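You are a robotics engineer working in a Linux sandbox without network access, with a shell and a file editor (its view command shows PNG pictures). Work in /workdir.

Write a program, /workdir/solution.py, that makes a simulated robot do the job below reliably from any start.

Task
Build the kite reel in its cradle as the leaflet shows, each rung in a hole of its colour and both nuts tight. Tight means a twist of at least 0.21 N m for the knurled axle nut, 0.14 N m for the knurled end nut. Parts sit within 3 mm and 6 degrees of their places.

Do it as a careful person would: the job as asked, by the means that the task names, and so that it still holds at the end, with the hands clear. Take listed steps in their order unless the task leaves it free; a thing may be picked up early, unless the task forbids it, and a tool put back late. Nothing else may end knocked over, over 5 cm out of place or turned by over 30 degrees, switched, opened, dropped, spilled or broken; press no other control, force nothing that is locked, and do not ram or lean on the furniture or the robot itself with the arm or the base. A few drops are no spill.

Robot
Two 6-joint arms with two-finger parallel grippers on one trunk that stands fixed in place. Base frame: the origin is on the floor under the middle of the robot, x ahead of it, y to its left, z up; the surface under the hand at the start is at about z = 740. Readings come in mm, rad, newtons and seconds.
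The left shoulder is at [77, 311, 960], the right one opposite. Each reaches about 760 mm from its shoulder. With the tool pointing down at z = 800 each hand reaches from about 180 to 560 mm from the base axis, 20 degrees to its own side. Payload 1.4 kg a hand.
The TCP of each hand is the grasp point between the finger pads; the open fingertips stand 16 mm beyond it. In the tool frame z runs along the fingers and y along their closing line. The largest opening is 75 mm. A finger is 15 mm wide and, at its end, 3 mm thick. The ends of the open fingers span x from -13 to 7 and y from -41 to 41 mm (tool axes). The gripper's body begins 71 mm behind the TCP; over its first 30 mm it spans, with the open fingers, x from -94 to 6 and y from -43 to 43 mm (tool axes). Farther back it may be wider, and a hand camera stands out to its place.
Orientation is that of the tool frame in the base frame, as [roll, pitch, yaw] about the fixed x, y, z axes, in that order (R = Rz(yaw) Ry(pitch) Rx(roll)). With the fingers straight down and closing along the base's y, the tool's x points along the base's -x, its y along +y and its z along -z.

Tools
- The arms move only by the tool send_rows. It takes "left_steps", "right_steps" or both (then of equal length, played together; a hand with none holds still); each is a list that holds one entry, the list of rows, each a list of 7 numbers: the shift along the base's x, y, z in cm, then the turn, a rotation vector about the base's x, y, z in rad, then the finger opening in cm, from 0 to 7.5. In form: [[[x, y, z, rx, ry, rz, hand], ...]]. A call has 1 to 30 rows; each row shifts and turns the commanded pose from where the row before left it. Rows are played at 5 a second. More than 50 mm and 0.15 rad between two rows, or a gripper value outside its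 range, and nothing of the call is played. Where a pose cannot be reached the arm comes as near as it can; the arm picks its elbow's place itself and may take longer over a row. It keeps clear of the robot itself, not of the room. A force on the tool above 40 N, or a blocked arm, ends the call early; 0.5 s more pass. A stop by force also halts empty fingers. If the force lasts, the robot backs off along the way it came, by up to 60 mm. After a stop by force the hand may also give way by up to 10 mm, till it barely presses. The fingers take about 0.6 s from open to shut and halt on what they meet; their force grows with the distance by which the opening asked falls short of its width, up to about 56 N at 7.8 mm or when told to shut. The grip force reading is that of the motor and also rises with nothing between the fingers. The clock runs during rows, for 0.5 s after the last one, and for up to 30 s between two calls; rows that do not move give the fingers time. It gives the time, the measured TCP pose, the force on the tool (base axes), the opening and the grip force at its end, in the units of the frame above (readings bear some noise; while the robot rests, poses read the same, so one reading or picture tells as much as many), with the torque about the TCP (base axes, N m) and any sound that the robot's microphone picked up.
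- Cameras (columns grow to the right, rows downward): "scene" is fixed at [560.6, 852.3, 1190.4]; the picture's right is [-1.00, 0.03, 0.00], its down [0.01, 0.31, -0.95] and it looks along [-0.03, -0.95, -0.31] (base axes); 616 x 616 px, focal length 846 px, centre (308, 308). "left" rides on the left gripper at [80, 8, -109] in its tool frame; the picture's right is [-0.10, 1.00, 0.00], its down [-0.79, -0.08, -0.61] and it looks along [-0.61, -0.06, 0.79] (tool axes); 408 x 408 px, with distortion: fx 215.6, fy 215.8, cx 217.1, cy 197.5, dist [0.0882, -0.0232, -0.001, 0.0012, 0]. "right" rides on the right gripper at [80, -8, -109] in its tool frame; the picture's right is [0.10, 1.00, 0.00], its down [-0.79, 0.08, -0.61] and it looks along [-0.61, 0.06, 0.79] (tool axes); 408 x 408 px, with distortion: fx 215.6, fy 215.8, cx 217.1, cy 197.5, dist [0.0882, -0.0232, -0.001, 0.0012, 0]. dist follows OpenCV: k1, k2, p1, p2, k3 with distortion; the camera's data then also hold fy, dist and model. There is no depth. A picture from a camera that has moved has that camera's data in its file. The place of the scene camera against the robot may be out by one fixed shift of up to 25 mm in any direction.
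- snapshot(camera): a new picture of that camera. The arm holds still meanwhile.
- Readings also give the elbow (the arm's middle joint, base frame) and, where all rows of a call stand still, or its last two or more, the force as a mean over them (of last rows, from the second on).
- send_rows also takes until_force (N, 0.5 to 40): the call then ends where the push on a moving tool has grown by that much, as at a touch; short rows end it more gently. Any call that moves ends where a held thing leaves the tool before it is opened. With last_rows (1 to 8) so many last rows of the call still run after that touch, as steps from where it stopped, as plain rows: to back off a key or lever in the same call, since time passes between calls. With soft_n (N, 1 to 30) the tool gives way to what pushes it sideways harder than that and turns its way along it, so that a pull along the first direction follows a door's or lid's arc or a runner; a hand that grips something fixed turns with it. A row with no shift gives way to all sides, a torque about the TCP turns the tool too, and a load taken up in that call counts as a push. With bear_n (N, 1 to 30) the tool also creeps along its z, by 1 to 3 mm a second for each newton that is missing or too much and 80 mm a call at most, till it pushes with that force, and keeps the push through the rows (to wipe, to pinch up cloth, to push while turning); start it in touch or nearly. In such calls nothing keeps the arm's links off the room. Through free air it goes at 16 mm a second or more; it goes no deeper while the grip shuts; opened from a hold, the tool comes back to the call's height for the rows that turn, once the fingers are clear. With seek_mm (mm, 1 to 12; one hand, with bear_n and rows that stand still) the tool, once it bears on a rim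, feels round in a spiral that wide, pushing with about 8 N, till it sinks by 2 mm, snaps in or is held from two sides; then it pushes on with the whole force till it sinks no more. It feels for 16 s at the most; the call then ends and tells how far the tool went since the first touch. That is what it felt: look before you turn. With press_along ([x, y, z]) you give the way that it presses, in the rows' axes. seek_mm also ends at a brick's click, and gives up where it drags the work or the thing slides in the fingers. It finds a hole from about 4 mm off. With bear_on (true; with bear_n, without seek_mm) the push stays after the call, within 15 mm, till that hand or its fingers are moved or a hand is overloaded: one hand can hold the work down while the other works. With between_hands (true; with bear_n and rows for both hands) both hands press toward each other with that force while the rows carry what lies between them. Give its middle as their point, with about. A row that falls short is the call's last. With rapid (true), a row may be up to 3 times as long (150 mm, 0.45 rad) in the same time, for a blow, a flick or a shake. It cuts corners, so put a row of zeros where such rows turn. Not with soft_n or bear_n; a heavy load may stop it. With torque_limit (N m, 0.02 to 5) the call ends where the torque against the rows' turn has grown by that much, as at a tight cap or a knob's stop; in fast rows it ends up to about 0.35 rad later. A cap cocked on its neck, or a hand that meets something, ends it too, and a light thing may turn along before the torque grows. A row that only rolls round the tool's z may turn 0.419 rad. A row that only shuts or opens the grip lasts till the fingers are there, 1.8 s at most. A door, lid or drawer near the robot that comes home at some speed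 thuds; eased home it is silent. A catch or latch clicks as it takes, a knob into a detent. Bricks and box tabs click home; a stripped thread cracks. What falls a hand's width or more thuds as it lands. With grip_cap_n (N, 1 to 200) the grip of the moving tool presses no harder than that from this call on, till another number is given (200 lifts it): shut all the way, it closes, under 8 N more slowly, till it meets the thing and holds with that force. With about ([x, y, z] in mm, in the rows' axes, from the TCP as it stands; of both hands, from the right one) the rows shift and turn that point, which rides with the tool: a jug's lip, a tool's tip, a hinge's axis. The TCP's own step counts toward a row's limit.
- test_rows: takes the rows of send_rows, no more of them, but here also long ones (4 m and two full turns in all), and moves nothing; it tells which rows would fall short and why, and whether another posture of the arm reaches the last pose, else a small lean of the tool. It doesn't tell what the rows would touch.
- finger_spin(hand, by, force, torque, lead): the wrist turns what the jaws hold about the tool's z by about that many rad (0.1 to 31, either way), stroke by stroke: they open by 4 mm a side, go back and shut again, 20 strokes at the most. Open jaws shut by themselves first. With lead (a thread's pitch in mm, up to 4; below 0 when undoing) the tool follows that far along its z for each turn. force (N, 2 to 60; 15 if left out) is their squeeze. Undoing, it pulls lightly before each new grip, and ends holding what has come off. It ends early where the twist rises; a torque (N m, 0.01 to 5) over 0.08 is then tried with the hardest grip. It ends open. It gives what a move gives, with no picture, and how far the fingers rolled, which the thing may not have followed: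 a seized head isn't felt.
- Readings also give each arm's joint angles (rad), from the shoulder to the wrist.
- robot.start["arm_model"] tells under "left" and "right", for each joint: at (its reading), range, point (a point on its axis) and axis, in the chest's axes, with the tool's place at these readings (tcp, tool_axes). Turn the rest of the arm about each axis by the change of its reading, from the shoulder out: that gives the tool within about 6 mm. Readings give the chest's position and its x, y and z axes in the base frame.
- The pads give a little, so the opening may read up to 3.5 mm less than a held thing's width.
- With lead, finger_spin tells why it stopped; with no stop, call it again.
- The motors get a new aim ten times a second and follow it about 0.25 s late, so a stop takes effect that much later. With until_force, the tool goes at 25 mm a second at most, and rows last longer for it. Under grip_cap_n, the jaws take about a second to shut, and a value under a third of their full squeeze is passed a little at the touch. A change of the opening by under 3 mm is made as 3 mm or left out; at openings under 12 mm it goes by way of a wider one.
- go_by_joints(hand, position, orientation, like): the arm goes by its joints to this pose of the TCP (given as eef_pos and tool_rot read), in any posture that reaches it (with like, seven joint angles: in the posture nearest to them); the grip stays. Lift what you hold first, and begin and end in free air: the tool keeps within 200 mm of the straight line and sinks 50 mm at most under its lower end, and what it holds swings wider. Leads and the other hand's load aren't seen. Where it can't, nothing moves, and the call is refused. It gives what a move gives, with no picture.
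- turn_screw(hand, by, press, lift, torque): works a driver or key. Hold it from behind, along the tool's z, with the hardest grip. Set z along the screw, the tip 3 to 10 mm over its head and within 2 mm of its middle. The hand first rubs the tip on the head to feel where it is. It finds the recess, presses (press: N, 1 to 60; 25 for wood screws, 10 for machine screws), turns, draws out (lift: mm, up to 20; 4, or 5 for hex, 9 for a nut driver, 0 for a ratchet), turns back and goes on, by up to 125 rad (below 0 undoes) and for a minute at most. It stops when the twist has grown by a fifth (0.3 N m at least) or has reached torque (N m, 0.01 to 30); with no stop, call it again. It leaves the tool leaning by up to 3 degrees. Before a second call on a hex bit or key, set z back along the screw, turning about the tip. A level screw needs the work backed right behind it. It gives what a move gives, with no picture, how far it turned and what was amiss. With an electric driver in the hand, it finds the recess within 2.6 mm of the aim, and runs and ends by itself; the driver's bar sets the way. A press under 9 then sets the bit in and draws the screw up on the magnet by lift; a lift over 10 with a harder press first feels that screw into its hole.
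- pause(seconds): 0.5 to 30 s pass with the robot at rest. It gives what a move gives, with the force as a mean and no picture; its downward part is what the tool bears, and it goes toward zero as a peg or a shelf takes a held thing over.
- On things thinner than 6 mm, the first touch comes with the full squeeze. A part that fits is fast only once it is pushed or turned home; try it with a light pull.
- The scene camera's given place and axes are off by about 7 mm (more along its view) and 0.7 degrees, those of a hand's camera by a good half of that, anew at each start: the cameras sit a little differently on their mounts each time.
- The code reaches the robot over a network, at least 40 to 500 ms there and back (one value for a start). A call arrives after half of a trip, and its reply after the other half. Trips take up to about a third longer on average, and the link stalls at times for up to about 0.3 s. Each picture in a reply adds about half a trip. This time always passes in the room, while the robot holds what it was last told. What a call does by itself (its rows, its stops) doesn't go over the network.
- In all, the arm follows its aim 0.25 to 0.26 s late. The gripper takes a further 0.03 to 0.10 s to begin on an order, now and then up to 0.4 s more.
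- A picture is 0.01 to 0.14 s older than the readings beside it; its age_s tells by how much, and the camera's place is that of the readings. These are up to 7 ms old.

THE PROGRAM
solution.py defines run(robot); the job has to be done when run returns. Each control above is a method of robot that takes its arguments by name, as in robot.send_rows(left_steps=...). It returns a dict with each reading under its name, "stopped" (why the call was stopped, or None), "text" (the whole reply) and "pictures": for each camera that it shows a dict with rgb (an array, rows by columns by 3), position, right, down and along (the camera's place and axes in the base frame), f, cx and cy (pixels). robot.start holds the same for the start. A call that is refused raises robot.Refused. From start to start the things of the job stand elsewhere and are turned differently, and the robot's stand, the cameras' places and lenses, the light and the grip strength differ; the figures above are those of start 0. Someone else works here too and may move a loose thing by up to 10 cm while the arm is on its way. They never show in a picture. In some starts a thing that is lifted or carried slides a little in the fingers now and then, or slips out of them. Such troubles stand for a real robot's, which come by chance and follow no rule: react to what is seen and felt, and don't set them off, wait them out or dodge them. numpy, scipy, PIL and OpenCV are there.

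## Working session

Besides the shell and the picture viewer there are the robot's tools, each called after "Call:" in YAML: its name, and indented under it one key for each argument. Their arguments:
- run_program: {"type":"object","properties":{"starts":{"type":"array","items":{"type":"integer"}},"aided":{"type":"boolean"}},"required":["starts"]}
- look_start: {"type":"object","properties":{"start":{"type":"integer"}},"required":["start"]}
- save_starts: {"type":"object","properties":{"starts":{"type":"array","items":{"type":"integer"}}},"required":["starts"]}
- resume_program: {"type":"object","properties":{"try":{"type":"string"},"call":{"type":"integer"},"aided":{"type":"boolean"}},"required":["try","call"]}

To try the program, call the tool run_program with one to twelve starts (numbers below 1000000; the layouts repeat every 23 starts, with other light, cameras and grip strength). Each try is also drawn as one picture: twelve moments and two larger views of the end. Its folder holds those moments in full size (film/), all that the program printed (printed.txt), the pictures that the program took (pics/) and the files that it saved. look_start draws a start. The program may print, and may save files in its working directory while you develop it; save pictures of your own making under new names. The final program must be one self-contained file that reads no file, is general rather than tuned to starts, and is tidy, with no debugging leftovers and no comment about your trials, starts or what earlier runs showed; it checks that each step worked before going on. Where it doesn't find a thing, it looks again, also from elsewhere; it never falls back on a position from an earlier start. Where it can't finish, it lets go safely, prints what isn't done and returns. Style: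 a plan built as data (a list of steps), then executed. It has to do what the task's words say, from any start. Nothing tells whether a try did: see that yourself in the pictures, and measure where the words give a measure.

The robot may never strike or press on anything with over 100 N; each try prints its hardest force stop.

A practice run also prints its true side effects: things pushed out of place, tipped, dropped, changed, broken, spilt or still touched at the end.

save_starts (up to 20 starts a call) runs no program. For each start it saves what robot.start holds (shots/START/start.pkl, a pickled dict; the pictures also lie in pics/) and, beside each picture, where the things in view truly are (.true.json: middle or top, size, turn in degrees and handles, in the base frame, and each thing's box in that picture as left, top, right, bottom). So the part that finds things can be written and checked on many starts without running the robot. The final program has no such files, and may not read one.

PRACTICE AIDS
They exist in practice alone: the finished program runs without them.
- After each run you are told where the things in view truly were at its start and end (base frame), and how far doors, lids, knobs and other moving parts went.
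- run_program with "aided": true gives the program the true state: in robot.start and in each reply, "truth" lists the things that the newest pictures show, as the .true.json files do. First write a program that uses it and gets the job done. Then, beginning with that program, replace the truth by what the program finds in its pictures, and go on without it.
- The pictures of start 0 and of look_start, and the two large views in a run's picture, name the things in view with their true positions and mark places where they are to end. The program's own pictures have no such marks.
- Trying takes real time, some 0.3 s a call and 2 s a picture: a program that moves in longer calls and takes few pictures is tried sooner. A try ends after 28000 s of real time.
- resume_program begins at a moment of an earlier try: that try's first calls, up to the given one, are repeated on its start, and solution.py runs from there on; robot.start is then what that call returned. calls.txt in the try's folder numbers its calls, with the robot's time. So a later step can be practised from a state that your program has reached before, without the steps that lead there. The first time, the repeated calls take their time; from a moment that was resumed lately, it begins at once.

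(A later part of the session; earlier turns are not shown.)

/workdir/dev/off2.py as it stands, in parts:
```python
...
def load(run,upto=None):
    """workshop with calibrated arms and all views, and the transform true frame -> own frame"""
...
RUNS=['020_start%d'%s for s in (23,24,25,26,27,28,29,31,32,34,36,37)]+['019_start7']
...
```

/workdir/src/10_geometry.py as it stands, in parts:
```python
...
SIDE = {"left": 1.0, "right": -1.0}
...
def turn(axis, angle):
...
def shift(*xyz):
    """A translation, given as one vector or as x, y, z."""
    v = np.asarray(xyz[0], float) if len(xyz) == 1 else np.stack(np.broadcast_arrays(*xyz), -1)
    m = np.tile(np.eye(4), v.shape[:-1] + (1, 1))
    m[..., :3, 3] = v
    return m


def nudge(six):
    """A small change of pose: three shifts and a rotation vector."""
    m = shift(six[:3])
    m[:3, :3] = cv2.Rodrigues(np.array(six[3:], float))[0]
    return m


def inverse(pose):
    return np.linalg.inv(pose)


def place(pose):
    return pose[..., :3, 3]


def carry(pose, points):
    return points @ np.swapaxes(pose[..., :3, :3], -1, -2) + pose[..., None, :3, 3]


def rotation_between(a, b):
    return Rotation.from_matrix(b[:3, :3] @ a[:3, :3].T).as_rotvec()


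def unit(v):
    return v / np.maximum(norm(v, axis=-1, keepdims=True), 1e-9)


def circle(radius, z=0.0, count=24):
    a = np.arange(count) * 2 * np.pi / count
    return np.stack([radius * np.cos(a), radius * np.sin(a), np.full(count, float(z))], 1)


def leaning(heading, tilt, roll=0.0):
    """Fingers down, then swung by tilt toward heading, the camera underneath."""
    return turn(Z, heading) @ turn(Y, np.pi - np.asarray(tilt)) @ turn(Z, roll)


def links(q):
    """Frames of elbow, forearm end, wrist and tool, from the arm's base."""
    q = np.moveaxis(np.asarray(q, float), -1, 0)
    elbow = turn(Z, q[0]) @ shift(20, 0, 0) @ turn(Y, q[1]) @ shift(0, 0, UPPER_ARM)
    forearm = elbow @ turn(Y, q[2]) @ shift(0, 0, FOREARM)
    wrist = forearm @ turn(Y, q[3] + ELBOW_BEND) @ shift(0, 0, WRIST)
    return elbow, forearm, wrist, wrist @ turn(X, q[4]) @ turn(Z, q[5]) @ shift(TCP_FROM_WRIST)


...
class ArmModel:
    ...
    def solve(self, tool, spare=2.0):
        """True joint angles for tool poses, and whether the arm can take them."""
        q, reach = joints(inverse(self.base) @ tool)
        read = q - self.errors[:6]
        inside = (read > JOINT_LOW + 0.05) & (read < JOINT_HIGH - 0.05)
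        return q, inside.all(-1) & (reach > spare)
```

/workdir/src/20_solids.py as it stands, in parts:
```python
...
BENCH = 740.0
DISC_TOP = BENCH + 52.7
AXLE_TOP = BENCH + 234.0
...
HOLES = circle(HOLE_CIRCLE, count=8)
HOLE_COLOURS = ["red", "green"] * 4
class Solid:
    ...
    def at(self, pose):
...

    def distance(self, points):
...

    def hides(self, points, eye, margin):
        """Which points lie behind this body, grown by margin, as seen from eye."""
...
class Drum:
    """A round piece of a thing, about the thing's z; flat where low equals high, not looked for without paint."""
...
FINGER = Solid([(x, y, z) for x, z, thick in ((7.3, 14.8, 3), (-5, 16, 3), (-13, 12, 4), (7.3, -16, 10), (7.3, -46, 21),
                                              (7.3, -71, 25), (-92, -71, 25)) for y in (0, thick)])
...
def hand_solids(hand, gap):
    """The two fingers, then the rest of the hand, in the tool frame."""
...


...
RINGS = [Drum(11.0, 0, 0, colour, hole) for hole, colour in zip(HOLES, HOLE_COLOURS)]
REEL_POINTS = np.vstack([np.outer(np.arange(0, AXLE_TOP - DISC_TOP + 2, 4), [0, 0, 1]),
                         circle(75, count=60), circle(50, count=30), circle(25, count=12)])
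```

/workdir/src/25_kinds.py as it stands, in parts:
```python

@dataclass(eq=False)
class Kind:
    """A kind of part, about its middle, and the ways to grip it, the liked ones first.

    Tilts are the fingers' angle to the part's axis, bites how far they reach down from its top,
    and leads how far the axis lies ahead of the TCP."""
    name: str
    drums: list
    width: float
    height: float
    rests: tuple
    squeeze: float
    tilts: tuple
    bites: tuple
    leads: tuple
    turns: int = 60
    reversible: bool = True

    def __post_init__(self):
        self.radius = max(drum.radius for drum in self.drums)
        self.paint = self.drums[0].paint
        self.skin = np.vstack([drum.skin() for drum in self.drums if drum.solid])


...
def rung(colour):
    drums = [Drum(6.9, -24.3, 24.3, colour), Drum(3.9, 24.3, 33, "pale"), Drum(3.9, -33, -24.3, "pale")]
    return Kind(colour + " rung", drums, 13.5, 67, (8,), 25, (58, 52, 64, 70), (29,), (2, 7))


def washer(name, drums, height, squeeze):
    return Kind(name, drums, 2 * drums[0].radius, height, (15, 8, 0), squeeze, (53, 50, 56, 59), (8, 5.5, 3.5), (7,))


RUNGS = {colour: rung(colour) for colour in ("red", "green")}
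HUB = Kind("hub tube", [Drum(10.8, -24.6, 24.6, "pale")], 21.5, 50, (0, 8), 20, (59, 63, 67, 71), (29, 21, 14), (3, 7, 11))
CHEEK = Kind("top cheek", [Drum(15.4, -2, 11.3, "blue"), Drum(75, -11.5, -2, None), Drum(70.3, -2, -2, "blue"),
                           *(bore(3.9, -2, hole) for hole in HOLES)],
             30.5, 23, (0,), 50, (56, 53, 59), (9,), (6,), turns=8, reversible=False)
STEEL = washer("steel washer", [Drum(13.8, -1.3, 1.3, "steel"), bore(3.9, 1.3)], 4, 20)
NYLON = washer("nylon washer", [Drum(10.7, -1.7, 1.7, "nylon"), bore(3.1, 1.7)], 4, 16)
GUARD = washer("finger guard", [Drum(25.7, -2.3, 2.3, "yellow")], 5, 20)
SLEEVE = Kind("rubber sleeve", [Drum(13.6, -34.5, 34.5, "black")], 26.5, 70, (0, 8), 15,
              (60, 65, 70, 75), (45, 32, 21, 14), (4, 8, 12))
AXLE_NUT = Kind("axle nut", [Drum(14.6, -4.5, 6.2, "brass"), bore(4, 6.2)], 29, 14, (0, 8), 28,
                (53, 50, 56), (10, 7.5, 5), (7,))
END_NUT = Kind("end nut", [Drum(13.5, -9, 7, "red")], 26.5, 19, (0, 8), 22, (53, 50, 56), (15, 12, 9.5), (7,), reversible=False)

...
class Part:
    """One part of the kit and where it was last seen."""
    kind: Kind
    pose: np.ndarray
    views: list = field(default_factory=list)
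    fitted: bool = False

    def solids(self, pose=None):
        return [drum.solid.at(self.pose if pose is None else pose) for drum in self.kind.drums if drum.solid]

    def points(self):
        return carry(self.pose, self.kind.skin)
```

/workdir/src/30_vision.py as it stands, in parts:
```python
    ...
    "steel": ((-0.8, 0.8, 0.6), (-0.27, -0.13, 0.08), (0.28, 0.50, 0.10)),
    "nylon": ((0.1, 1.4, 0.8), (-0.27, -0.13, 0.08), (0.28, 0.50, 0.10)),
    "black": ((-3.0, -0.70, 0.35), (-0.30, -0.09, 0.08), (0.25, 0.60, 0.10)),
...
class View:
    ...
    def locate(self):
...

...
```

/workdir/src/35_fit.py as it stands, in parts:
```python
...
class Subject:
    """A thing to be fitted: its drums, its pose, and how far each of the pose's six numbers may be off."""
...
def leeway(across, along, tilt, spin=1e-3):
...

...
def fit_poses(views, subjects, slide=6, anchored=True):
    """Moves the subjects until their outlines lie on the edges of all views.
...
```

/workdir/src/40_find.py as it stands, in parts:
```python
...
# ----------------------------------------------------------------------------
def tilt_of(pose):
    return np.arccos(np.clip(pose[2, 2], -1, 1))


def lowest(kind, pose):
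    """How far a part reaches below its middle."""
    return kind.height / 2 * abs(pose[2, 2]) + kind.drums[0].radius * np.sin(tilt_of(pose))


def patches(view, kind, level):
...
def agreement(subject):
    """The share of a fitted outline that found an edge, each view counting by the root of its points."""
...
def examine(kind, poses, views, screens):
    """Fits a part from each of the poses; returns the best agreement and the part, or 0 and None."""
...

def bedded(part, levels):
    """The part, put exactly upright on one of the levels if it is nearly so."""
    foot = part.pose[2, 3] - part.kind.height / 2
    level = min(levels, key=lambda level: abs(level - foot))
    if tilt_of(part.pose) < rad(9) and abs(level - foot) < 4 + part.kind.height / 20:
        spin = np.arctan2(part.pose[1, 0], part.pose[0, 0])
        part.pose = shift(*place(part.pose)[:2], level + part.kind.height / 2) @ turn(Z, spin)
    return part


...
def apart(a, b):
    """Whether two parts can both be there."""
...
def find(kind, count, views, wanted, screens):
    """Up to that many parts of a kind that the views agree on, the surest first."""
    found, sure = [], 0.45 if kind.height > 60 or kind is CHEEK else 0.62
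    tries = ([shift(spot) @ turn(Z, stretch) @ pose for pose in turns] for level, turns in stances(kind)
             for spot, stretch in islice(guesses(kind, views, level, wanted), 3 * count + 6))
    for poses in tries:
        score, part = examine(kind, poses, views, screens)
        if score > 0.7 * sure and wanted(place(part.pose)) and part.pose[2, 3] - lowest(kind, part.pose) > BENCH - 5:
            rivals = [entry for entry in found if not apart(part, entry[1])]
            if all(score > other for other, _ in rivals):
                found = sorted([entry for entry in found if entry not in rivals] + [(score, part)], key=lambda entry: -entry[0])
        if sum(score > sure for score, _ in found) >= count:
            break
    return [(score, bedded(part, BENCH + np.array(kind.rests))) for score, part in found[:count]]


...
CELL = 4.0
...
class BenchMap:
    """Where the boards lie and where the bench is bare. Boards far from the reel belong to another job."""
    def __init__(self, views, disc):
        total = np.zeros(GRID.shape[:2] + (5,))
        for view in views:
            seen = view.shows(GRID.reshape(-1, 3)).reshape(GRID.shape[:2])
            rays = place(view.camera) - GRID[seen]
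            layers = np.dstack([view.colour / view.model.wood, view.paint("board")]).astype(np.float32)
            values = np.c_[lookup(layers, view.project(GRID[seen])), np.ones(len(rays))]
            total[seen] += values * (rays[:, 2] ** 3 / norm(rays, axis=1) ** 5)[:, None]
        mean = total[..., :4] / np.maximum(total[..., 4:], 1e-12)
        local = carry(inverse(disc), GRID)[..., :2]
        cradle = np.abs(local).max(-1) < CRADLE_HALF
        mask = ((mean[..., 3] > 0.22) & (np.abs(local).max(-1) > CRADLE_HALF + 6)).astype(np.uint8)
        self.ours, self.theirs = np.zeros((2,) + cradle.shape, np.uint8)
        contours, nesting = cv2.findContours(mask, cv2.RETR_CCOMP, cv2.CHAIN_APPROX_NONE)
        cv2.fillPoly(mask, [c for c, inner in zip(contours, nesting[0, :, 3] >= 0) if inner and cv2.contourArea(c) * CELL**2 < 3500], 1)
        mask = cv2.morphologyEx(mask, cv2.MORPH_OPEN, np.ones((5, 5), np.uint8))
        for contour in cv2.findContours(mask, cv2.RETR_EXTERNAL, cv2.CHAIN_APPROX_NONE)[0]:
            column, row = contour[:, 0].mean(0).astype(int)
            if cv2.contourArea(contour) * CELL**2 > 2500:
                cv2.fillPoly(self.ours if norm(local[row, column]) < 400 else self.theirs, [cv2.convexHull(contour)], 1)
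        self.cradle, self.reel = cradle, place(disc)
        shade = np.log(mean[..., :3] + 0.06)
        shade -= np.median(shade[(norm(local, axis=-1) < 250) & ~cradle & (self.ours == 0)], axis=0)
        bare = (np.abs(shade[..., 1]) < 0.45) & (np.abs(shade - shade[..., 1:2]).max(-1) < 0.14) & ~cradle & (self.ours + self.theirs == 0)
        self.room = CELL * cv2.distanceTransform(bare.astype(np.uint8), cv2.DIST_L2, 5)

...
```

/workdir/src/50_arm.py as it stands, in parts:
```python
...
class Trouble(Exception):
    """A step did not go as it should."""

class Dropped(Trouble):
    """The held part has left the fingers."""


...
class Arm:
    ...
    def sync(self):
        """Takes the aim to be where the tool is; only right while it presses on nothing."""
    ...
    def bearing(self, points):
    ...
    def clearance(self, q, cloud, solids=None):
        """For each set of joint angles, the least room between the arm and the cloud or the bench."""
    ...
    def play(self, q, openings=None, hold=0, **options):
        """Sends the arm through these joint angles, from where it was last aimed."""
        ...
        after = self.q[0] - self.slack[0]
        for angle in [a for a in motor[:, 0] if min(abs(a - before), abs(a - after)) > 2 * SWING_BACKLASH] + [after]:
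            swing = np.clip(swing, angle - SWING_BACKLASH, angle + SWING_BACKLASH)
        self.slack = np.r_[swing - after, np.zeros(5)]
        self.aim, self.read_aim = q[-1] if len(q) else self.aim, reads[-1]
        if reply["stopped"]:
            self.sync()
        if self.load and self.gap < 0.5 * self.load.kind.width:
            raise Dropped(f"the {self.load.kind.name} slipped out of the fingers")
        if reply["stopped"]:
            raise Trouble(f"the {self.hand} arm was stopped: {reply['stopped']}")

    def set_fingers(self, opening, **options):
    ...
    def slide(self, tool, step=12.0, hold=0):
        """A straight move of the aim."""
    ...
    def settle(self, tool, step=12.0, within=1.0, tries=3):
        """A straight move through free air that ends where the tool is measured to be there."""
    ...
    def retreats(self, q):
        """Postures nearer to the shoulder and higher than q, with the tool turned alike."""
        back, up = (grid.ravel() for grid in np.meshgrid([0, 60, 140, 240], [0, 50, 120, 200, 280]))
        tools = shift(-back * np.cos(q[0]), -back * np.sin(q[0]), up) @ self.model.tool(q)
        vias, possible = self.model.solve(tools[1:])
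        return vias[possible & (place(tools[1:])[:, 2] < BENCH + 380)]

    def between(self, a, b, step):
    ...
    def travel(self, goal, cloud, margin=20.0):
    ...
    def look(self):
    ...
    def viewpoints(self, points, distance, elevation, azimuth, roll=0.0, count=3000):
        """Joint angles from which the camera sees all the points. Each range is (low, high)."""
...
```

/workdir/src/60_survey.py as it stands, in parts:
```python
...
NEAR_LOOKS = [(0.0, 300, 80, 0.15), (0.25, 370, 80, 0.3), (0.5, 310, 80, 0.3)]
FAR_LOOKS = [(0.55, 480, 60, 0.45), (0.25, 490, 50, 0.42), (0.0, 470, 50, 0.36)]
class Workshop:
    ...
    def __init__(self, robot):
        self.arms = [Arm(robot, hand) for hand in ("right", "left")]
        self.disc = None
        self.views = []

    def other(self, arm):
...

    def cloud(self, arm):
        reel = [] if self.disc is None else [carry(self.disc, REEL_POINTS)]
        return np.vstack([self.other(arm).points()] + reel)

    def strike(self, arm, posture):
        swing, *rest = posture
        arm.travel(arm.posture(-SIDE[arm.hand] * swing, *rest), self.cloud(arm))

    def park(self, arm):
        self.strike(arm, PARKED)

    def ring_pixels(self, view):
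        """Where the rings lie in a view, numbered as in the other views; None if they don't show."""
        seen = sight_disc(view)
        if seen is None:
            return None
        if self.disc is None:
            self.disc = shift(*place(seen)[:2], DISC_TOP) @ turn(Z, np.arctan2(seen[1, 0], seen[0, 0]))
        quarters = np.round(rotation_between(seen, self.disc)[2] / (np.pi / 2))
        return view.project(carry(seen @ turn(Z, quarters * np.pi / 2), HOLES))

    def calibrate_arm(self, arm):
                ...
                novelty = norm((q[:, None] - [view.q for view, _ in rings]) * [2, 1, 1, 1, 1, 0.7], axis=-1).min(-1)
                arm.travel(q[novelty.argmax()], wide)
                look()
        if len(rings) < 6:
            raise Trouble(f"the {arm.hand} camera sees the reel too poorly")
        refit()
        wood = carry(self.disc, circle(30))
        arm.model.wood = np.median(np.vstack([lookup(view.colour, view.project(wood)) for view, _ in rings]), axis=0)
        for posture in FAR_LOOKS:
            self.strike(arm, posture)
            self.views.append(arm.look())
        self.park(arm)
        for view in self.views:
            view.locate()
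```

View /tmp/m.png

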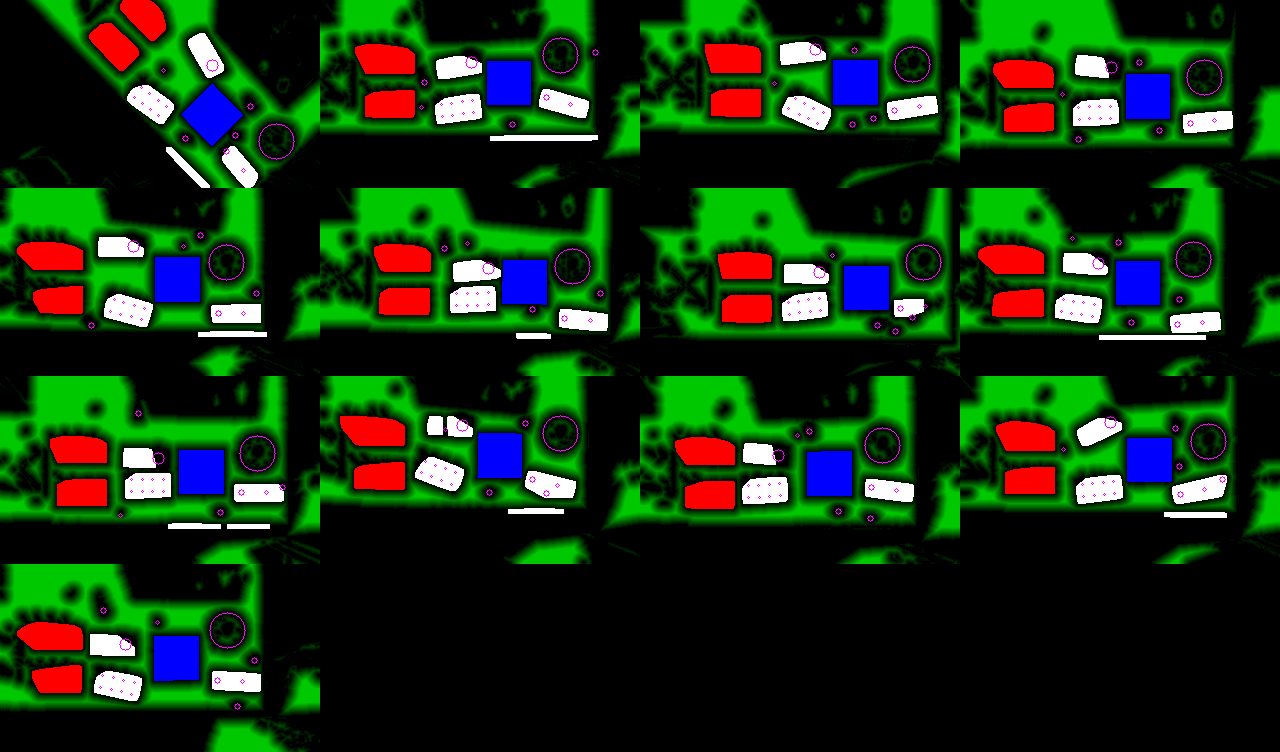

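```bash
cd /workdir && python - <<'E'
p='src/40_find.py'; s=open(p).read()
s=s.replace("if cv2.contourArea(contour) * CELL**2 > 2500:","if min(cv2.minAreaRect(contour)[1]) * CELL > 32:")
s=s.replace('''    return [(score, bedded(part, BENCH + np.array(kind.rests))) for score, part in found[:count]]''','''    return [bedded(part) for _, part in found[:count]]''')
s=s.replace('''def bedded(part, levels):
    """The part, put exactly upright on one of the levels if it is nearly so."""
    foot = part.pose[2, 3] - part.kind.height / 2
    level = min(levels, key=lambda level: abs(level - foot))
''','''def bedded(part):
    """The part, put exactly upright on one of its usual levels if it is nearly so."""
    foot = part.pose[2, 3] - part.kind.height / 2
    level = BENCH + min(part.kind.rests, key=lambda rest: abs(BENCH + rest - foot))
''')
s=s.replace('''        spin = np.arctan2(part.pose[1, 0], part.pose[0, 0])
        part.pose = shift(*place(part.pose)[:2], level + part.kind.height / 2) @ turn(Z, spin)''','''        part.pose = shift(*place(part.pose)[:2], level + part.kind.height / 2) @ turn(Z, yaw_of(part.pose))''')
s=s.replace('''def tilt_of(pose):
    return np.arccos(np.clip(pose[2, 2], -1, 1))


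''','')
open(p,'w').write(s)
p='src/10_geometry.py'; s=open(p).read()
s=s.replace('''def unit(v):''','''def tilt_of(pose):
    return np.arccos(np.clip(pose[2, 2], -1, 1))


def yaw_of(pose):
    return np.arctan2(pose[1, 0], pose[0, 0])


def unit(v):''')
s=s.replace('''def links(q):''','''def drawn(tool, back, up):
    """The tool drawn back along its fingers and raised."""
    return shift(np.array([0, 0, up]) - back * tool[..., :3, 2]) @ tool


def links(q):''')
open(p,'w').write(s)
p='src/20_solids.py'; s=open(p).read()
a=s.index('REEL_POINTS')
s=s[:a]+'''DISC = Drum(75.0, -40, 0, None)
AXLE = [Drum(4.0, 110, AXLE_TOP - DISC_TOP - 8, "metal"), Drum(3.0, AXLE_TOP - DISC_TOP - 8, AXLE_TOP - DISC_TOP, "metal")]
REEL_POINTS = np.vstack([DISC.skin(9), Drum(4.0, 0, AXLE_TOP - DISC_TOP, None).skin(5)])
'''
open(p,'w').write(s)
p='src/30_vision.py'; s=open(p).read()
s=s.replace('''    "nylon":''','''    "metal": ((-1.5, 0.8, 0.6), (-0.27, -0.08, 0.08), (0.20, 0.50, 0.12)),
    "nylon":''')
open(p,'w').write(s)
p='src/25_kinds.py'; s=open(p).read()
s=s.replace("turns: int = 60","turns: int = 72")
s=s.replace("(58, 52, 64, 70), (29,), (2, 7))","(58, 52, 64, 70), (29,), (2, 7, 11.5))")
s=s.replace("(53, 50, 56, 59), (8, 5.5, 3.5), (7,))","(52, 56, 46, 60), (8, 5.5, 3.5), (7,))")
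s=s.replace("(56, 53, 59), (9,), (6,), turns=8","(56, 53, 59, 61), (9, 6.5), (6,), turns=8")
s=s.replace("(53, 50, 56), (10, 7.5, 5), (7,))","(52, 55, 46, 58), (10, 7.5, 5), (7,))")
s=s.replace("(53, 50, 56), (15, 12, 9.5), (7,), reversible","(52, 55, 46, 58), (15, 12, 9.5), (7,), reversible")
s=s.replace('''

@dataclass(eq=False)
class Part''','''KIT = {CHEEK: 1, GUARD: 1, SLEEVE: 1, RUNGS["red"]: 4, RUNGS["green"]: 4, AXLE_NUT: 1, END_NUT: 1, HUB: 1, NYLON: 1, STEEL: 1}


@dataclass(eq=False)
class Part''')
s=s.replace("    fitted: bool = False\n","    fitted: bool = False\n")
open(p,'w').write(s)

p='src/50_arm.py'; s=open(p).read()
s=s.replace('''class Dropped(Trouble):
    """The held part has left the fingers."""
''','''class Lost(Trouble):
    """A part is not where it was taken to be."""
''').replace("raise Dropped(","raise Lost(")
s=s.replace('''        """Postures nearer to the shoulder and higher than q, with the tool turned alike."""
        back, up = (grid.ravel() for grid in np.meshgrid([0, 60, 140, 240], [0, 50, 120, 200, 280]))
        tools = shift(-back * np.cos(q[0]), -back * np.sin(q[0]), up) @ self.model.tool(q)
        vias, possible = self.model.solve(tools[1:])
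        return vias[possible & (place(tools[1:])[:, 2] < BENCH + 380)]
''','''        """Postures beside, behind and above q, with the tool turned alike."""
        aside = np.vstack([circle(50, count=6), np.outer([0, -120, -230], [1, 0, 0])]) @ turn(Z, q[0])[:3, :3].T
        tools = shift(np.vstack([aside + [0, 0, up] for up in (25, 80, 160, 250)])) @ self.model.tool(q)
        vias, possible = self.model.solve(tools)
        return vias[possible & (place(tools)[:, 2] < BENCH + 380)]
''')
open(p,'w').write(s)

p='src/60_survey.py'; s=open(p).read()
s=s.replace('''        self.disc = None
        self.views = []
''','''        self.disc, self.bench = None, None
        self.views, self.parts = [], []
''')
s=s.replace('''    def cloud(self, arm):
        reel = [] if self.disc is None else [carry(self.disc, REEL_POINTS)]
        return np.vstack([self.other(arm).points()] + reel)
''','''    def standing(self, without=None):
        return [part for part in self.parts if part is not without and all(part is not arm.load for arm in self.arms)]

    def cloud(self, arm, without=None):
        """Points on all that the arm must not touch."""
        points = [self.other(arm).points()] + [part.points() for part in self.standing(without)]
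        points += [] if self.disc is None else [carry(self.disc, REEL_POINTS)]
        flat = np.array([place(part.pose) for part in self.parts if part.kind.height < 20]).reshape(-1, 3)
        return np.vstack(points + ([self.bench.points(flat)] if self.bench else []))

    def screens(self, without=None):
        """The bodies that may hide a thing from a camera."""
        return [solid for part in self.standing(without) for solid in part.solids()] + [DISC.solid.at(self.disc @ shift(0, 0, -2))]
''')
s=s.replace("@ turn(Z, np.arctan2(seen[1, 0], seen[0, 0]))","@ turn(Z, yaw_of(seen))")
s=s.replace('''        for posture in FAR_LOOKS:
            self.strike(arm, posture)
            self.views.append(arm.look())
        self.park(arm)
        for view in self.views:
            view.locate()
''','''        self.look_over(arm, FAR_LOOKS)
        for view in self.views:
            view.locate()

    def look_over(self, arm, postures):
        arm.set_fingers(0)
        for posture in postures:
            self.strike(arm, posture)
            self.views.append(arm.look())
        self.park(arm)

    def look_closer(self, spots):
        """Takes a picture of each spot from above, with the nearer arm."""
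        for arm in self.arms:
            for spot in spots:
                if arm is min(self.arms, key=lambda arm: norm(spot - place(arm.model.base))):
                    cloud = self.cloud(arm)
                    q = arm.viewpoints(spot + circle(50, count=4), (200, 320), rad([45, 85]), arm.bearing(spot) + rad([-50, 50]))[:60]
                    q = q[(arm.clearance(q, cloud) > 25) & (place(arm.model.tool(q))[:, 2] > BENCH + 130)] if len(q) else q
                    if len(q):
                        arm.travel(q[0], cloud)
                        self.views.append(arm.look())
            self.park(arm)

    def missing(self):
        return [kind for kind, count in KIT.items() if count > sum(part.kind is kind for part in self.parts)]

    def find_parts(self, kinds):
        """Finds the loose parts of these kinds anew in the pictures at hand."""
        self.parts = [part for part in self.parts if part.fitted or part.kind not in kinds]
        for kind in kinds:
            def wanted(spot):
                return self.bench.wanted(spot) and all(apart(Part(kind, shift(spot)), part) for part in self.parts)

            self.parts += find(kind, KIT[kind] - sum(part.kind is kind for part in self.parts), self.views, wanted, self.screens())
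        for part in [part for part in self.parts if part.kind in RUNGS.values() and not part.fitted]:
            score, again = examine(part.kind, [part.pose], self.views, self.screens(part))
            part.pose = bedded(again).pose if score > 0.4 else part.pose

    def take_stock(self):
        """Maps the bench and finds all loose parts, looking from more places while some are missing."""
        self.bench = BenchMap(self.views, self.disc)
        self.find_parts(list(KIT))
        for radius in (200, 300, 130):
            if self.missing():
                spots = carry(self.disc, circle(radius, BENCH - DISC_TOP, 10) @ turn(Z, radius)[:3, :3])
                self.look_closer([spot for spot in spots if self.bench.wanted(spot)])
                self.find_parts(self.missing())

    def survey_again(self):
        self.views = []
        for arm in self.arms:
            self.look_over(arm, NEAR_LOOKS + FAR_LOOKS)
        self.take_stock()
''')
open(p,'w').write(s)
E
cat > src/70_grips.py <<'E'


# ----------------------------------------------------------------------------
# Choosing grips
# ----------------------------------------------------------------------------
LEAST_ROOM = 1.8
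HEADINGS = turn(Z, rad(np.arange(0, 360, 5)))
HOVER = (30, 33)
RETREAT = (55, 8)


@dataclass
class Seat:
    """Where a part is to rest, how far above that it begins to engage, and the marks of the reel to steer by."""
    pose: np.ndarray
    rise: float
    marks: list = ()


@dataclass
class Choice:
    """A way to take a part: with which arm, the tool's pose in the part's frame, and how wide to open."""
    cost: float = np.inf
    arm: Arm = None
    part: Part = None
    grip: np.ndarray = None
    opening: float = 0.0


def grip_pose(kind, tilt, bite, lead):
    tool = leaning(0, rad(tilt))
    return shift(-lead, 0, kind.height / 2 - bite - carry(tool, FINGER.corners)[:, 2].min()) @ tool


def grips(kind):
    """The kind's grips in its own frame, each with a cost for being less liked, the cheapest first."""
    ranked = [(i + 3 * j + k, grip_pose(kind, tilt, bite, lead)) for (i, tilt), (j, bite), (k, lead)
              in product(enumerate(kind.tilts), enumerate(kind.bites), enumerate(kind.leads))]
    return sorted(ranked, key=lambda entry: entry[0])


def release_height(kind, grip):
    """How far above its seat a part is let go, so that the fingers stay clear of what it will rest on."""
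    return max(0.0, 0.5 - kind.height / 2 - carry(grip, FINGER.corners)[:, 2].min())


def way_in(tools):
    """The poses that a hand passes to take a part and lift it."""
    return np.stack([drawn(tools, *way) for way in ((0, 0), (0, 6), (12, 16), HOVER, (0, 30))], -3)


def way_down(tools, rise):
    """The poses that a hand passes to lower a part and leave it."""
    heights = np.linspace(0, rise + 10, int(rise / 35) + 3)
    return np.stack([drawn(tools, 0, up) for up in heights] + [drawn(tools, *RETREAT)], -3)


def strain(arm, chains, cloud, opening):
    """For each chain of tool poses, how tight and awkward it is; infinite where the arm can't follow it."""
    q, possible = arm.model.solve(chains)
    able, cost = possible.all(-1), np.full(len(chains), np.inf)
    if able.any():
        q = q[able]
        room = arm.clearance(q.reshape(-1, 6), cloud, hand_solids(arm.hand, opening)).reshape(q.shape[:2])
        tight = np.where(room > LEAST_ROOM, np.maximum(12 - room, 0) ** 2 / 12, np.inf).mean(1)
        cost[able] = tight + 2 * (q[..., 4] ** 2).max(1) + 0.25 / q[..., 2].min(1)
    return cost


def seating_costs(arm, kind, grip, seat, cloud):
    """The tool's pose on letting go and its strain, for each heading."""
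    tools = drawn(seat.pose @ HEADINGS @ grip, 0, release_height(kind, grip))
    return tools, strain(arm, way_down(tools, seat.rise), cloud, kind.width + 12)


def choose(shop, parts, seat, arms):
    """The easiest way to take one of the parts to the seat."""
    kind, best = parts[0].kind, Choice()
    clouds = {(arm, part): shop.cloud(arm, part) for arm in arms for part in parts}
    for (rank, grip), arm in product(grips(kind), arms):
        if rank + 2 > best.cost:
            break
        seating = seating_costs(arm, kind, grip, seat, clouds[arm, parts[0]])[1]
        seating = np.tile(seating.reshape(kind.turns, -1).min(0), kind.turns)
        for part, (narrow, spare) in product(parts, enumerate((18, 10))) if seating.min() + rank < best.cost else ():
            flips = [np.eye(4)] + [turn(X, np.pi)] * (kind.reversible and tilt_of(part.pose) > 1)
            for flip in flips:
                options = flip @ HEADINGS @ grip
                cost = rank + 2 * narrow + seating + strain(arm, way_in(part.pose @ options), clouds[arm, part], kind.width + spare)
                if cost.min() < best.cost:
                    best = Choice(cost.min(), arm, part, options[cost.argmin()], kind.width + spare)
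    return best


def choose_strokes(shop, nut, travel):
    """The arm and the tool's poses for turning a nut clockwise, from the start of a stroke to its end."""
    best = (np.inf, None, None)
    for arm, (rank, tilt) in product(shop.arms, enumerate((56, 62, 68))):
        tools = nut.pose @ HEADINGS @ grip_pose(nut.kind, tilt, nut.kind.bites[0], 6)
        chains = np.stack([tools, drawn(tools, 0, -travel), drawn(tools, *HOVER)], -3)
        cost = strain(arm, chains, shop.cloud(arm, nut), nut.kind.width + 12)
        for count in range(6, 15, 2):
            strokes = (np.arange(len(tools))[:, None] - np.arange(count + 1)) % len(tools)
            total = cost[strokes].max(1) + 0.5 * rank + 90 / count
            if total.min() < best[0]:
                best = (total.min(), arm, tools[strokes[total.argmin()]])
    return best[1:]
E
cat > src/75_handling.py <<'E'


# ----------------------------------------------------------------------------
# Taking parts and putting them in
# ----------------------------------------------------------------------------
CLEAR_OF_ENTRY = 7.0


def go_to(shop, arm, tool, without=None):
    q, possible = arm.model.solve(tool, spare=0.0)
    if not possible:
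        raise Trouble(f"the {arm.hand} arm cannot reach that far")
    arm.travel(q, shop.cloud(arm, without))


def recheck(shop, part, views, spread):
    """Corrects a part's pose by new views; false if it isn't there."""
    subject = Subject(part.kind.drums, part.pose, spread, shop.screens(part))
    fit_poses(views, [subject], slide=9)
    there = agreement(subject) > 0.3
    part.pose = subject.pose if there else part.pose
    return there


def take(shop, choice):
    """Grips a part, looking at it on the way, and lifts it."""
    arm, part, kind = choice.arm, choice.part, choice.part.kind
    spread = leeway(2.5, 1.0, 0.5, 1.0 * (kind is CHEEK) + 1e-3) if tilt_of(part.pose) < 0.1 else leeway(2.5, 2.5, 5)
    level = np.eye(4) if tilt_of(part.pose) < 0.1 else None
    arm.set_fingers(choice.opening)
    go_to(shop, arm, drawn(part.pose @ choice.grip, *HOVER), part)
    tool, views = part.pose @ choice.grip, []
    for _ in range(3):
        views.insert(0, arm.look())
        before = place(part.pose)
        if not recheck(shop, part, views[:1] + views[1:][-1:], spread):
            arm.slide(drawn(tool, *HOVER))
            raise Lost(f"the {kind.name} is no longer where it was")
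        tool = shift((place(part.pose) - before) * [1, 1, level is None]) @ tool
        if len(views) > 1 and norm(place(arm.tool) - place(tool)) < 2.0:
            break
        arm.sync()
        if len(views) == 1:
            arm.slide(drawn(tool, 0, 8))
        arm.settle(tool, step=6, within=1.2)
    arm.set_fingers(0, grip_cap_n=kind.squeeze)
    if not -4.0 < arm.gap - kind.width < 3.0:
        arm.set_fingers(choice.opening)
        arm.slide(drawn(tool, *HOVER))
        raise Lost(f"the fingers did not close on the {kind.name}")
    arm.load, arm.grasp = part, inverse(arm.tool) @ part.pose
    arm.grasp[1, 3] = 0.0
    arm.slide(drawn(arm.aimed, 0, 32), step=7)


def watch(shop, arm, mark):
    """Brings the other arm's camera to see the load and the mark under it, across this arm's line of sight."""
    watcher, kind = shop.other(arm), arm.load.kind
    skin = kind.skin[kind.skin[:, 2] < 25 - kind.height / 2]
    rim = carry(arm.tool @ arm.grasp, skin[norm(skin[:, :2], axis=1) > 0.55 * min(kind.drums[0].radius, 16)][::5])
    below = mark + circle(6, count=6)
    middle = (mark + place(arm.tool @ arm.grasp)) / 2
    watcher.set_fingers(0)
    q = watcher.viewpoints(middle + np.r_[np.eye(3), -np.eye(3)] * max(35, kind.radius), (160, 290),
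                           rad([30, 48] if kind is CHEEK else [10, 35]), watcher.bearing(mark) + rad([-70, 70]), roll=0.3, count=6000)
    eyes = place(watcher.model.tool(q) @ watcher.model.mount)
    screens = [solid.at(arm.tool) for solid in hand_solids(arm.hand, arm.gap)] + shop.screens()[:-1]
    screens = [solid for solid in screens if solid.distance(mark) < 150]
    seen = [1 - np.mean([np.any([solid.hides(eyes, point, 1.0) for solid in screens], 0) for point in points], 0) for points in (rim, below)]
    rays, own = unit((eyes - mark) * [1, 1, 0]), unit((place(arm.tool @ arm.model.mount) - mark) * [1, 1, 0])
    merit = seen[0] * (seen[1] + 0.1) * np.abs(np.cross(rays, own)[:, 2]) / norm(eyes - mark, axis=1)
    cloud = shop.cloud(watcher)
    for batch in np.array_split(q[np.argsort(-merit)], len(q) // 100 + 1) if len(q) else ():
        free = batch[watcher.clearance(batch, cloud) > 27]
        if len(free):
            return watcher.travel(free[0], cloud)
    raise Trouble(f"the {watcher.hand} camera finds no place to watch from")


def seated(arm, seat):
    """The tool's pose, near its present one, that stands the load upright on the seat."""
    kind, held = arm.load.kind, arm.tool @ arm.grasp
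    swing = np.cross(held[:3, 2], [0, 0, 1])
    swing = unit(swing) * max(tilt_of(held) - rad(1.2), 0)
    swing[2] = ((yaw_of(seat) - yaw_of(held) + np.pi / 8) % (np.pi / 4) - np.pi / 8) * (kind is CHEEK)
    tool, foot = nudge(np.r_[0, 0, 0, swing]) @ arm.tool, shift(0, 0, -kind.height / 2)
    return shift(place(seat @ foot) - place(tool @ arm.grasp @ foot)) @ tool


def line_up(shop, arm, seat, offset):
    """Hovers the load over its entry as both cameras see it; returns the seat's pose as they see it."""
    kind, reel = arm.load.kind, shop.disc
    for tries_left in range(5, -1, -1):
        views = [arm.look(), shop.other(arm).look()]
        screens = shop.screens() + views[0].own_hand
        held = Subject(kind.drums, arm.tool @ arm.grasp, leeway(3, 3, 3, 2 * (kind is CHEEK) + 1e-3), screens)
        marks = Subject(seat.marks, reel, leeway(2.5, 1.5, 0.1, 2 * (seat.marks is RINGS) + 1e-3), screens)
        fit_poses(views, [held, marks], slide=9)
        if agreement(held) < 0.2:
            raise Trouble(f"the {kind.name} does not show in the fingers")
        arm.grasp, reel = inverse(arm.tool) @ held.pose, marks.pose
        pose = shift(offset) @ reel @ inverse(shop.disc) @ seat.pose
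        hover = drawn(seated(arm, pose), 0, seat.rise + CLEAR_OF_ENTRY)
        miss = place(hover @ arm.grasp @ shift(0, 0, -kind.height / 2)) - place(held.pose @ shift(0, 0, -kind.height / 2))
        if not tries_left or (norm(miss[:2]) < 1.1 - 0.1 * tries_left and norm(rotation_between(hover, arm.tool)) < rad(2)):
            return pose
        arm.sync()
        arm.slide(drawn(hover, 0, 5), step=6)
        arm.sync()
        arm.slide(hover, step=3, hold=1)


def lower(arm, goal, rise):
    """Lowers the load toward the goal, feeling for a catch; returns how far short it stays."""
    arm.sync()
    height, drift = arm.tool[2, 3] - goal[2, 3], np.zeros(3)
    while (left := arm.tool[2, 3] - goal[2, 3]) > 0.3 and left - height < (3.5 if left > rise - 12 else 5.0):
        height -= 3.0 if left > rise - 12 else np.clip(left - 10, 3.0, 14.0)
        arm.slide(shift(drift + [0, 0, height]) @ goal, step=5)
        drift = np.clip(drift + 0.5 * (place(goal) - place(arm.tool)) * [1, 1, 0], -3, 3)
    arm.slide(drawn(arm.aimed, 0, max(left - height, 0)))
    return left


def let_go(arm, pose):
    """Opens the fingers on a part that rests at the pose, and draws them away."""
    part, arm.load = arm.load, None
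    part.pose = pose
    arm.set_fingers(min(part.kind.width + 12, 75))
    arm.sync()
    arm.slide(drawn(arm.tool, *RETREAT), hold=1)
    return part


def put(shop, arm, seat):
    """Carries the load to its seat on the reel, lowers it in and lets go."""
    kind = arm.load.kind
    tools, cost = seating_costs(arm, kind, inverse(arm.grasp), seat, shop.cloud(arm))
    cost[np.arange(len(cost)) % (len(cost) // kind.turns) > 0] = np.inf
    if np.isinf(cost.min()):
        raise Trouble(f"the {kind.name} cannot be seated from this grip")
    release = release_height(kind, inverse(arm.grasp))
    hover = drawn(tools[cost.argmin()], 0, seat.rise + CLEAR_OF_ENTRY - release)
    go_to(shop, arm, drawn(hover, 0, 10 if arm.model.solve(drawn(hover, 0, 10))[1] else 3))
    arm.slide(hover, step=4, hold=1)
    watch(shop, arm, place(seat.pose) + [0, 0, seat.rise - kind.height / 2])
    for attempt in range(8):
        pose = line_up(shop, arm, seat, circle(1.0 * (attempt > 1), count=6)[5 * attempt % 6])
        goal = drawn(seated(arm, pose), 0, release)
        left = lower(arm, goal, seat.rise - release)
        for wiggle in (2.5, -2.5, 5, -5, 8, -8):
            if 2.5 < left < seat.rise - release - 12:
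                arm.slide(drawn(arm.aimed, 0, 5))
                left = lower(arm, pose @ turn(Z, rad(wiggle)) @ inverse(pose) @ goal, seat.rise - release)
        if left < 2.5:
            return let_go(arm, pose)
        arm.slide(drawn(goal, 0, seat.rise - release + CLEAR_OF_ENTRY + 4), step=8)
        arm.sync()
        arm.slide(drawn(goal, 0, seat.rise - release + CLEAR_OF_ENTRY), step=3, hold=1)
    raise Trouble(f"the {kind.name} does not go in")


def sits(shop, arm, part):
    """Whether the arm's camera sees the part upright at the height it should have."""
    seen = Part(part.kind, part.pose)
    subject = Subject(part.kind.drums, part.pose, leeway(1.0, 3, 2), shop.screens(part))
    fit_poses([arm.look()], [subject])
    return agreement(subject) > 0.25 and abs(subject.pose[2, 3] - seen.pose[2, 3]) < 3 and tilt_of(subject.pose) < rad(6)


def tighten(shop, nut, thread):
    """Turns a nut down its thread, stroke by stroke, till the twist is well over what is asked."""
    arm, stroke = choose_strokes(shop, nut, thread.travel)
    if arm is None:
        raise Trouble(f"no arm can turn the {nut.kind.name}")
    opening, middle = nut.kind.width + 10, len(stroke) // 2
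    advance = thread.pitch * (len(stroke) - 1) / len(HEADINGS)
    arm.set_fingers(opening)
    go_to(shop, arm, drawn(stroke[middle], *HOVER), nut)
    arm.settle(stroke[middle], step=8)
    back, twists, sunk = stroke[middle::-1], [], 0.0
    while len(twists) < 8 + 1.6 * thread.travel / advance:
        sink = np.minimum(sunk + np.linspace(0, advance, len(stroke)), thread.travel)
        poses = [*drawn(back, 0, -sunk), *(shift(0, 0, -sink) @ stroke)]
        arm.play(arm.model.solve(np.array(poses))[0], [opening] * len(back) + [0] * len(stroke), hold=2, grip_cap_n=thread.squeeze)
        if abs(arm.gap - nut.kind.width) > 4:
            break
        twists.append(arm.moment[2])
        back, sunk = stroke[::-1], sink[-1]
        if len(twists) > 5 and min(twists[-2:]) > np.median(twists[:-2]) + thread.twist:
            break
    tight = len(twists) > 5 and min(twists[-2:]) > np.median(twists[:-2]) + thread.twist
    arm.set_fingers(opening)
    arm.play(arm.model.solve(drawn(back[:middle + 1], 0, -sunk))[0])
    arm.slide(drawn(arm.aimed, *RETREAT), hold=1)
    nut.pose = shift(0, 0, -sunk) @ nut.pose
    return tight
E
cat > src/80_plan.py <<'E'


# ----------------------------------------------------------------------------
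# The plan
# ----------------------------------------------------------------------------
@dataclass
class Fit:
    """Puts a part on the axle or into a hole, its middle at that height over the bottom cheek."""
    kind: Kind
    height: float
    hole: int = None

    def __str__(self):
        return f"fit the {self.kind.name}" + ("" if self.hole is None else f" in hole {self.hole}")

    def seat(self, disc):
        if self.hole is None:
            return Seat(disc @ shift(0, 0, self.height), AXLE_TOP - DISC_TOP + self.kind.height / 2 - self.height, AXLE)
        return Seat(disc @ shift(HOLES[self.hole] + [0, 0, self.height]), self.kind.height / 2 - self.height, RINGS)

    def do(self, shop):
        parts = [part for part in shop.parts if part.kind is self.kind and not part.fitted]
        if not parts:
            raise Lost(f"no {self.kind.name} is to be seen")
        seat = self.seat(shop.disc)
        choice = choose(shop, parts, seat, shop.arms)
        if choice.arm is None:
            raise Trouble(f"no arm can bring the {self.kind.name} to its place")
        shop.park(shop.other(choice.arm))
        take(shop, choice)
        part = put(shop, choice.arm, seat)
        part.fitted = sits(shop, choice.arm, part)
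        shop.park(shop.other(choice.arm))
        shop.park(choice.arm)
        if not part.fitted:
            raise Lost(f"the {self.kind.name} does not sit in its place")


@dataclass
class Tighten:
    """Turns a nut down its thread by that travel, till it takes that twist from fingers with that squeeze."""
    kind: Kind
    pitch: float
    travel: float
    twist: float
    squeeze: float

    def __str__(self):
        return f"tighten the {self.kind.name}"

    def do(self, shop):
        nut = next(part for part in shop.parts if part.kind is self.kind)
        tight = tighten(shop, nut, self)
        for arm in shop.arms:
            shop.park(arm)
        if not tight:
            raise Trouble(f"the {self.kind.name} does not get tight")


def make_plan(disc):
    """The leaflet's steps. The far holes come first, as the hand has to pass over the near ones."""
    holes = np.argsort(-carry(disc, HOLES)[:, 0])
    return [
        Fit(HUB, 25.0),
        *(Fit(RUNGS[HOLE_COLOURS[hole]], 24.3, hole) for hole in holes),
        Fit(CHEEK, 61.0),
        Fit(STEEL, 74.3),
        Fit(AXLE_NUT, 90.3),
        Tighten(AXLE_NUT, pitch=1.25, travel=7.0, twist=0.25, squeeze=40),
        Fit(GUARD, 92.8),
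        Fit(SLEEVE, 130.3),
        Fit(NYLON, 167.3),
        Fit(END_NUT, 186.3),
        Tighten(END_NUT, pitch=1.0, travel=6.0, twist=0.17, squeeze=30),
    ]
E
python - <<'E'
p='/workdir/src/60_survey.py'; s=open(p).read()
s=s.replace('''    def strike(self, arm, posture):
        swing, *rest = posture
        arm.travel(arm.posture(-SIDE[arm.hand] * swing, *rest), self.cloud(arm))
''','''    def strike(self, arm, posture):
        swing, *rest = posture
        q = arm.posture(-SIDE[arm.hand] * swing, *rest)
        if np.abs(q - arm.q).max() > 0.06:
            arm.travel(q, self.cloud(arm))
''')
open(p,'w').write(s)
E
cat > /tmp/p.py <<'E'
exec(open('/workdir/dev/off2.py').read())
def stock(run):
    w=load(run); f='/tmp/stock_%s.pkl'%run
    w.bench=BenchMap(w.views,w.disc)
    if os.path.exists(f): w.parts=[Part({k.name:k for k in KIT}[n],p) for n,p in pickle.load(open(f,'rb'))]
    else:
        w.find_parts(list(KIT)); pickle.dump([(p.kind.name,p.pose) for p in w.parts],open(f,'wb'))
    return w
if __name__=='__main__':
  for run in RUNS[int(sys.argv[1]):int(sys.argv[2])]:
    w=stock(run); out=[]; t0=time.time()
    for st in make_plan(w.disc):
        if isinstance(st,Fit):
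            parts=[p for p in w.parts if p.kind is st.kind and not p.fitted]; seat=st.seat(w.disc)
            c=choose(w,parts,seat,w.arms); p=c.part or parts[0]
            if c.arm: 
                T=p.pose@c.grip; out.append('%s:%s%.0f/%.0f'%(st.kind.name[:2],c.arm.hand[0].upper(),c.cost,180-np.degrees(tilt_of(T))))
            else: out.append(st.kind.name[:2]+':NONE')
            p.pose=seat.pose; p.fitted=True
        else:
            a,S=choose_strokes(w,p,st.travel); out.append('[%s%d]'%(a.hand[0].upper(),5*len(S)-5))
    print(run[9:],'%.0fs'%(time.time()-t0),' '.join(out),flush=True)
E
(python /tmp/p.py 0 7 > /tmp/p1.txt 2>&1 &) ; python /tmp/p.py 7 13; sleep 20; cat /tmp/p1.txt
```

```text
Traceback (most recent call last):
  File "/tmp/p.py", line 15, in <module>
    c=choose(w,parts,seat,w.arms); p=c.part or parts[0]
  File "/workdir/src/70_grips.py", line 86, in choose
    flips = [np.eye(4)] + [turn(X, np.pi)] * (kind.reversible and tilt_of(part.pose) > 1)
                          ~~~~~~~~~~~~~~~~~^~~~~~~~~~~~~~~~~~~~~~~~~~~~~~~~~~~~~~~~~~~~~~
TypeError: can't multiply sequence by non-int of type 'numpy.bool'Traceback (most recent call last):
  File "/tmp/p.py", line 15, in <module>
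    c=choose(w,parts,seat,w.arms); p=c.part or parts[0]
  File "/workdir/src/70_grips.py", line 86, in choose
    flips = [np.eye(4)] + [turn(X, np.pi)] * (kind.reversible and tilt_of(part.pose) > 1)
                          ~~~~~~~~~~~~~~~~~^~~~~~~~~~~~~~~~~~~~~~~~~~~~~~~~~~~~~~~~~~~~~~
TypeError: can't multiply sequence by non-int of type 'numpy.bool'
```

```bash
cd /workdir && python - <<'E'
p='src/70_grips.py'; s=open(p).read()
s=s.replace('''            flips = [np.eye(4)] + [turn(X, np.pi)] * (kind.reversible and tilt_of(part.pose) > 1)
            for flip in flips:
                options = flip @ HEADINGS @ grip
''','''            for flip in (0, np.pi) if kind.reversible and tilt_of(part.pose) > 1 else (0,):
                options = turn(X, flip) @ HEADINGS @ grip
''')
open(p,'w').write(s)
E
export OMP_NUM_THREADS=1 OPENBLAS_NUM_THREADS=1; (python /tmp/p.py 0 7 > /tmp/p1.txt 2>&1 &) ; python /tmp/p.py 7 13; sleep 30; cat /tmp/p1.txt
```

```text
31 12s hu:L1/59 re:R5/64 gr:L1/58 gr:R4/58 re:L0/58 re:R0/58 gr:R1/58 gr:L0/58 re:L0/58 to:R1/56 st:L3/52 ax:R2/52 [L70] fi:L4/52 ru:L5/60 ny:L4/52 en:L2/52 [L70]
32 23s hu:R1/59 re:L5/64 gr:L2/58 gr:R2/58 re:R2/58 re:R0/58 gr:R0/58 gr:L0/58 re:R1/58 to:R1/56 st:R3/52 ax:R2/52 [L70] fi:L4/52 ru:NONE ny:R3/52 en:R2/52 [R70]
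34 15s hu:L3/59 re:L6/70 gr:L1/58 gr:L7/70 re:L0/58 re:L1/58 gr:L0/58 gr:L1/58 re:L0/58 to:R4/59 st:L3/52 ax:NONE [L70] fi:L3/52 ru:R1/60 ny:L4/52 en:L7/34 [L70]
36 7s hu:L1/59 re:R5/64 gr:R1/58 gr:L1/58 re:R1/58 re:L0/58 gr:R1/58 gr:L0/58 re:L0/58 to:R1/56 st:R3/52 ax:R2/52 [L70] fi:L3/52 ru:L1/60 ny:R3/52 en:R2/52 [L70]
37 11s hu:L3/59 re:L6/70 gr:R2/58 gr:L1/58 re:R0/58 re:R2/58 gr:R1/58 gr:L0/58 re:R1/58 to:R1/56 st:L3/52 ax:R3/52 [L70] fi:L8/56 ru:R1/60 ny:R4/52 en:R3/17 [L70]
7 10s hu:L1/59 re:L5/58 gr:R1/58 gr:L1/58 re:R0/58 re:L0/58 gr:R1/58 gr:L1/58 re:L0/58 to:R1/56 st:L3/52 ax:R2/52 [L70] fi:L4/46 ru:L7/60 ny:R3/52 en:R2/52 [L70]
23 9s hu:L3/59 gr:R3/58 re:L1/58 re:R1/58 gr:R2/58 gr:R1/58 re:R0/58 re:R1/58 gr:L1/58 to:R0/56 st:R2/52 ax:R2/52 [R70] fi:R3/52 ru:R0/60 ny:L3/52 en:L2/52 [R70]
24 11s hu:L1/59 re:R6/70 gr:R1/58 gr:L1/58 re:R1/58 re:L0/58 gr:R1/58 gr:L0/58 re:R1/58 to:R1/56 st:R3/52 ax:R2/52 [R70] fi:L6/52 ru:L4/60 ny:R4/52 en:R2/52 [R70]
25 26s hu:L6/63 re:R6/70 gr:L1/58 gr:R1/58 re:R1/58 re:R0/58 gr:R0/58 gr:R1/58 re:R0/58 to:R2/56 st:R3/52 ax:R2/52 [R70] fi:NONE ru:NONE ny:R3/52 en:R2/52 [R70]
26 15s hu:L7/59 re:L5/64 gr:R3/58 gr:L2/58 re:R0/58 re:R2/58 gr:R1/58 gr:L1/58 re:R1/58 to:R2/56 st:L2/52 ax:L15/58 [L70] fi:L3/52 ru:R1/60 ny:R3/52 en:R2/52 [L70]
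27 11s hu:L6/59 re:L5/64 gr:L1/58 gr:R1/58 re:L0/58 re:R0/58 gr:R0/58 gr:L1/58 re:R1/58 to:R1/56 st:L3/52 ax:NONE [R70] fi:L2/52 ru:L0/60 ny:R3/52 en:R2/52 [L70]
28 10s hu:L2/59 re:R5/64 gr:L2/58 gr:R1/58 re:R2/58 re:R0/58 gr:R0/58 gr:L0/58 re:R1/58 to:R1/56 st:R3/52 ax:R2/52 [R70] fi:L5/46 ru:L1/60 ny:R3/52 en:R2/52 [R70]
29 9s hu:R1/59 re:R5/64 gr:L2/58 gr:R2/58 re:R1/58 re:R0/58 gr:R0/58 gr:R1/58 re:R0/58 to:R1/56 st:R2/52 ax:NONE [R70] fi:R3/52 ru:R0/60 ny:R3/52 en:R2/52 [R70]
```

```bash
cd /workdir && ls runs/020_start23 runs/020_start23/pics | head -30; head -12 runs/020_start23/calls.txt; du -sh runs; df -h /workdir /tmp | cat; cat runs/020_start23/pics/$(ls runs/020_start23/pics | grep json | sed -n 6p) | head -c 900
```

```text
runs/020_start23:
calls.txt
extra.pkl
film
film.png
log.pkl
pics
printed.txt
solution.py

runs/020_start23/pics:
000_left.json
000_left.png
000_right.json
000_right.png
000_scene.json
000_scene.png
005_right.json
005_right.png
008_right.json
008_right.png
012_right.json
012_right.png
014_right.json
014_right.png
017_right.json
017_right.png
019_right.json
019_right.png
022_right.json
1 2.5 s send_rows
2 5.1 s send_rows
3 8.5 s send_rows
4 9.1 s snapshot
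5 11.0 s send_rows
6 11.5 s snapshot
7 13.5 s send_rows
8 17.4 s send_rows
9 17.9 s snapshot
10 20.7 s send_rows
11 21.3 s snapshot
12 24.0 s send_rows
904M	runs
Filesystem      Size  Used Avail Use% Mounted on
/dev/vda        252G  2.4G   79G   3% /
/dev/vda        252G  2.4G   79G   3% /
{"position": [263.2, -306.7, 1135.3], "right": [-0.0956, 0.9952, -0.0194], "down": [0.6821, 0.0797, 0.7269], "along": [0.7249, 0.0563, -0.6865], "f": 215.6, "cx": 217.1, "cy": 197.5, "fy": 215.8, "dist": [0.0882, -0.0232, -0.001, 0.0012, 0], "model": "radial", "age_s": 0.04}
```

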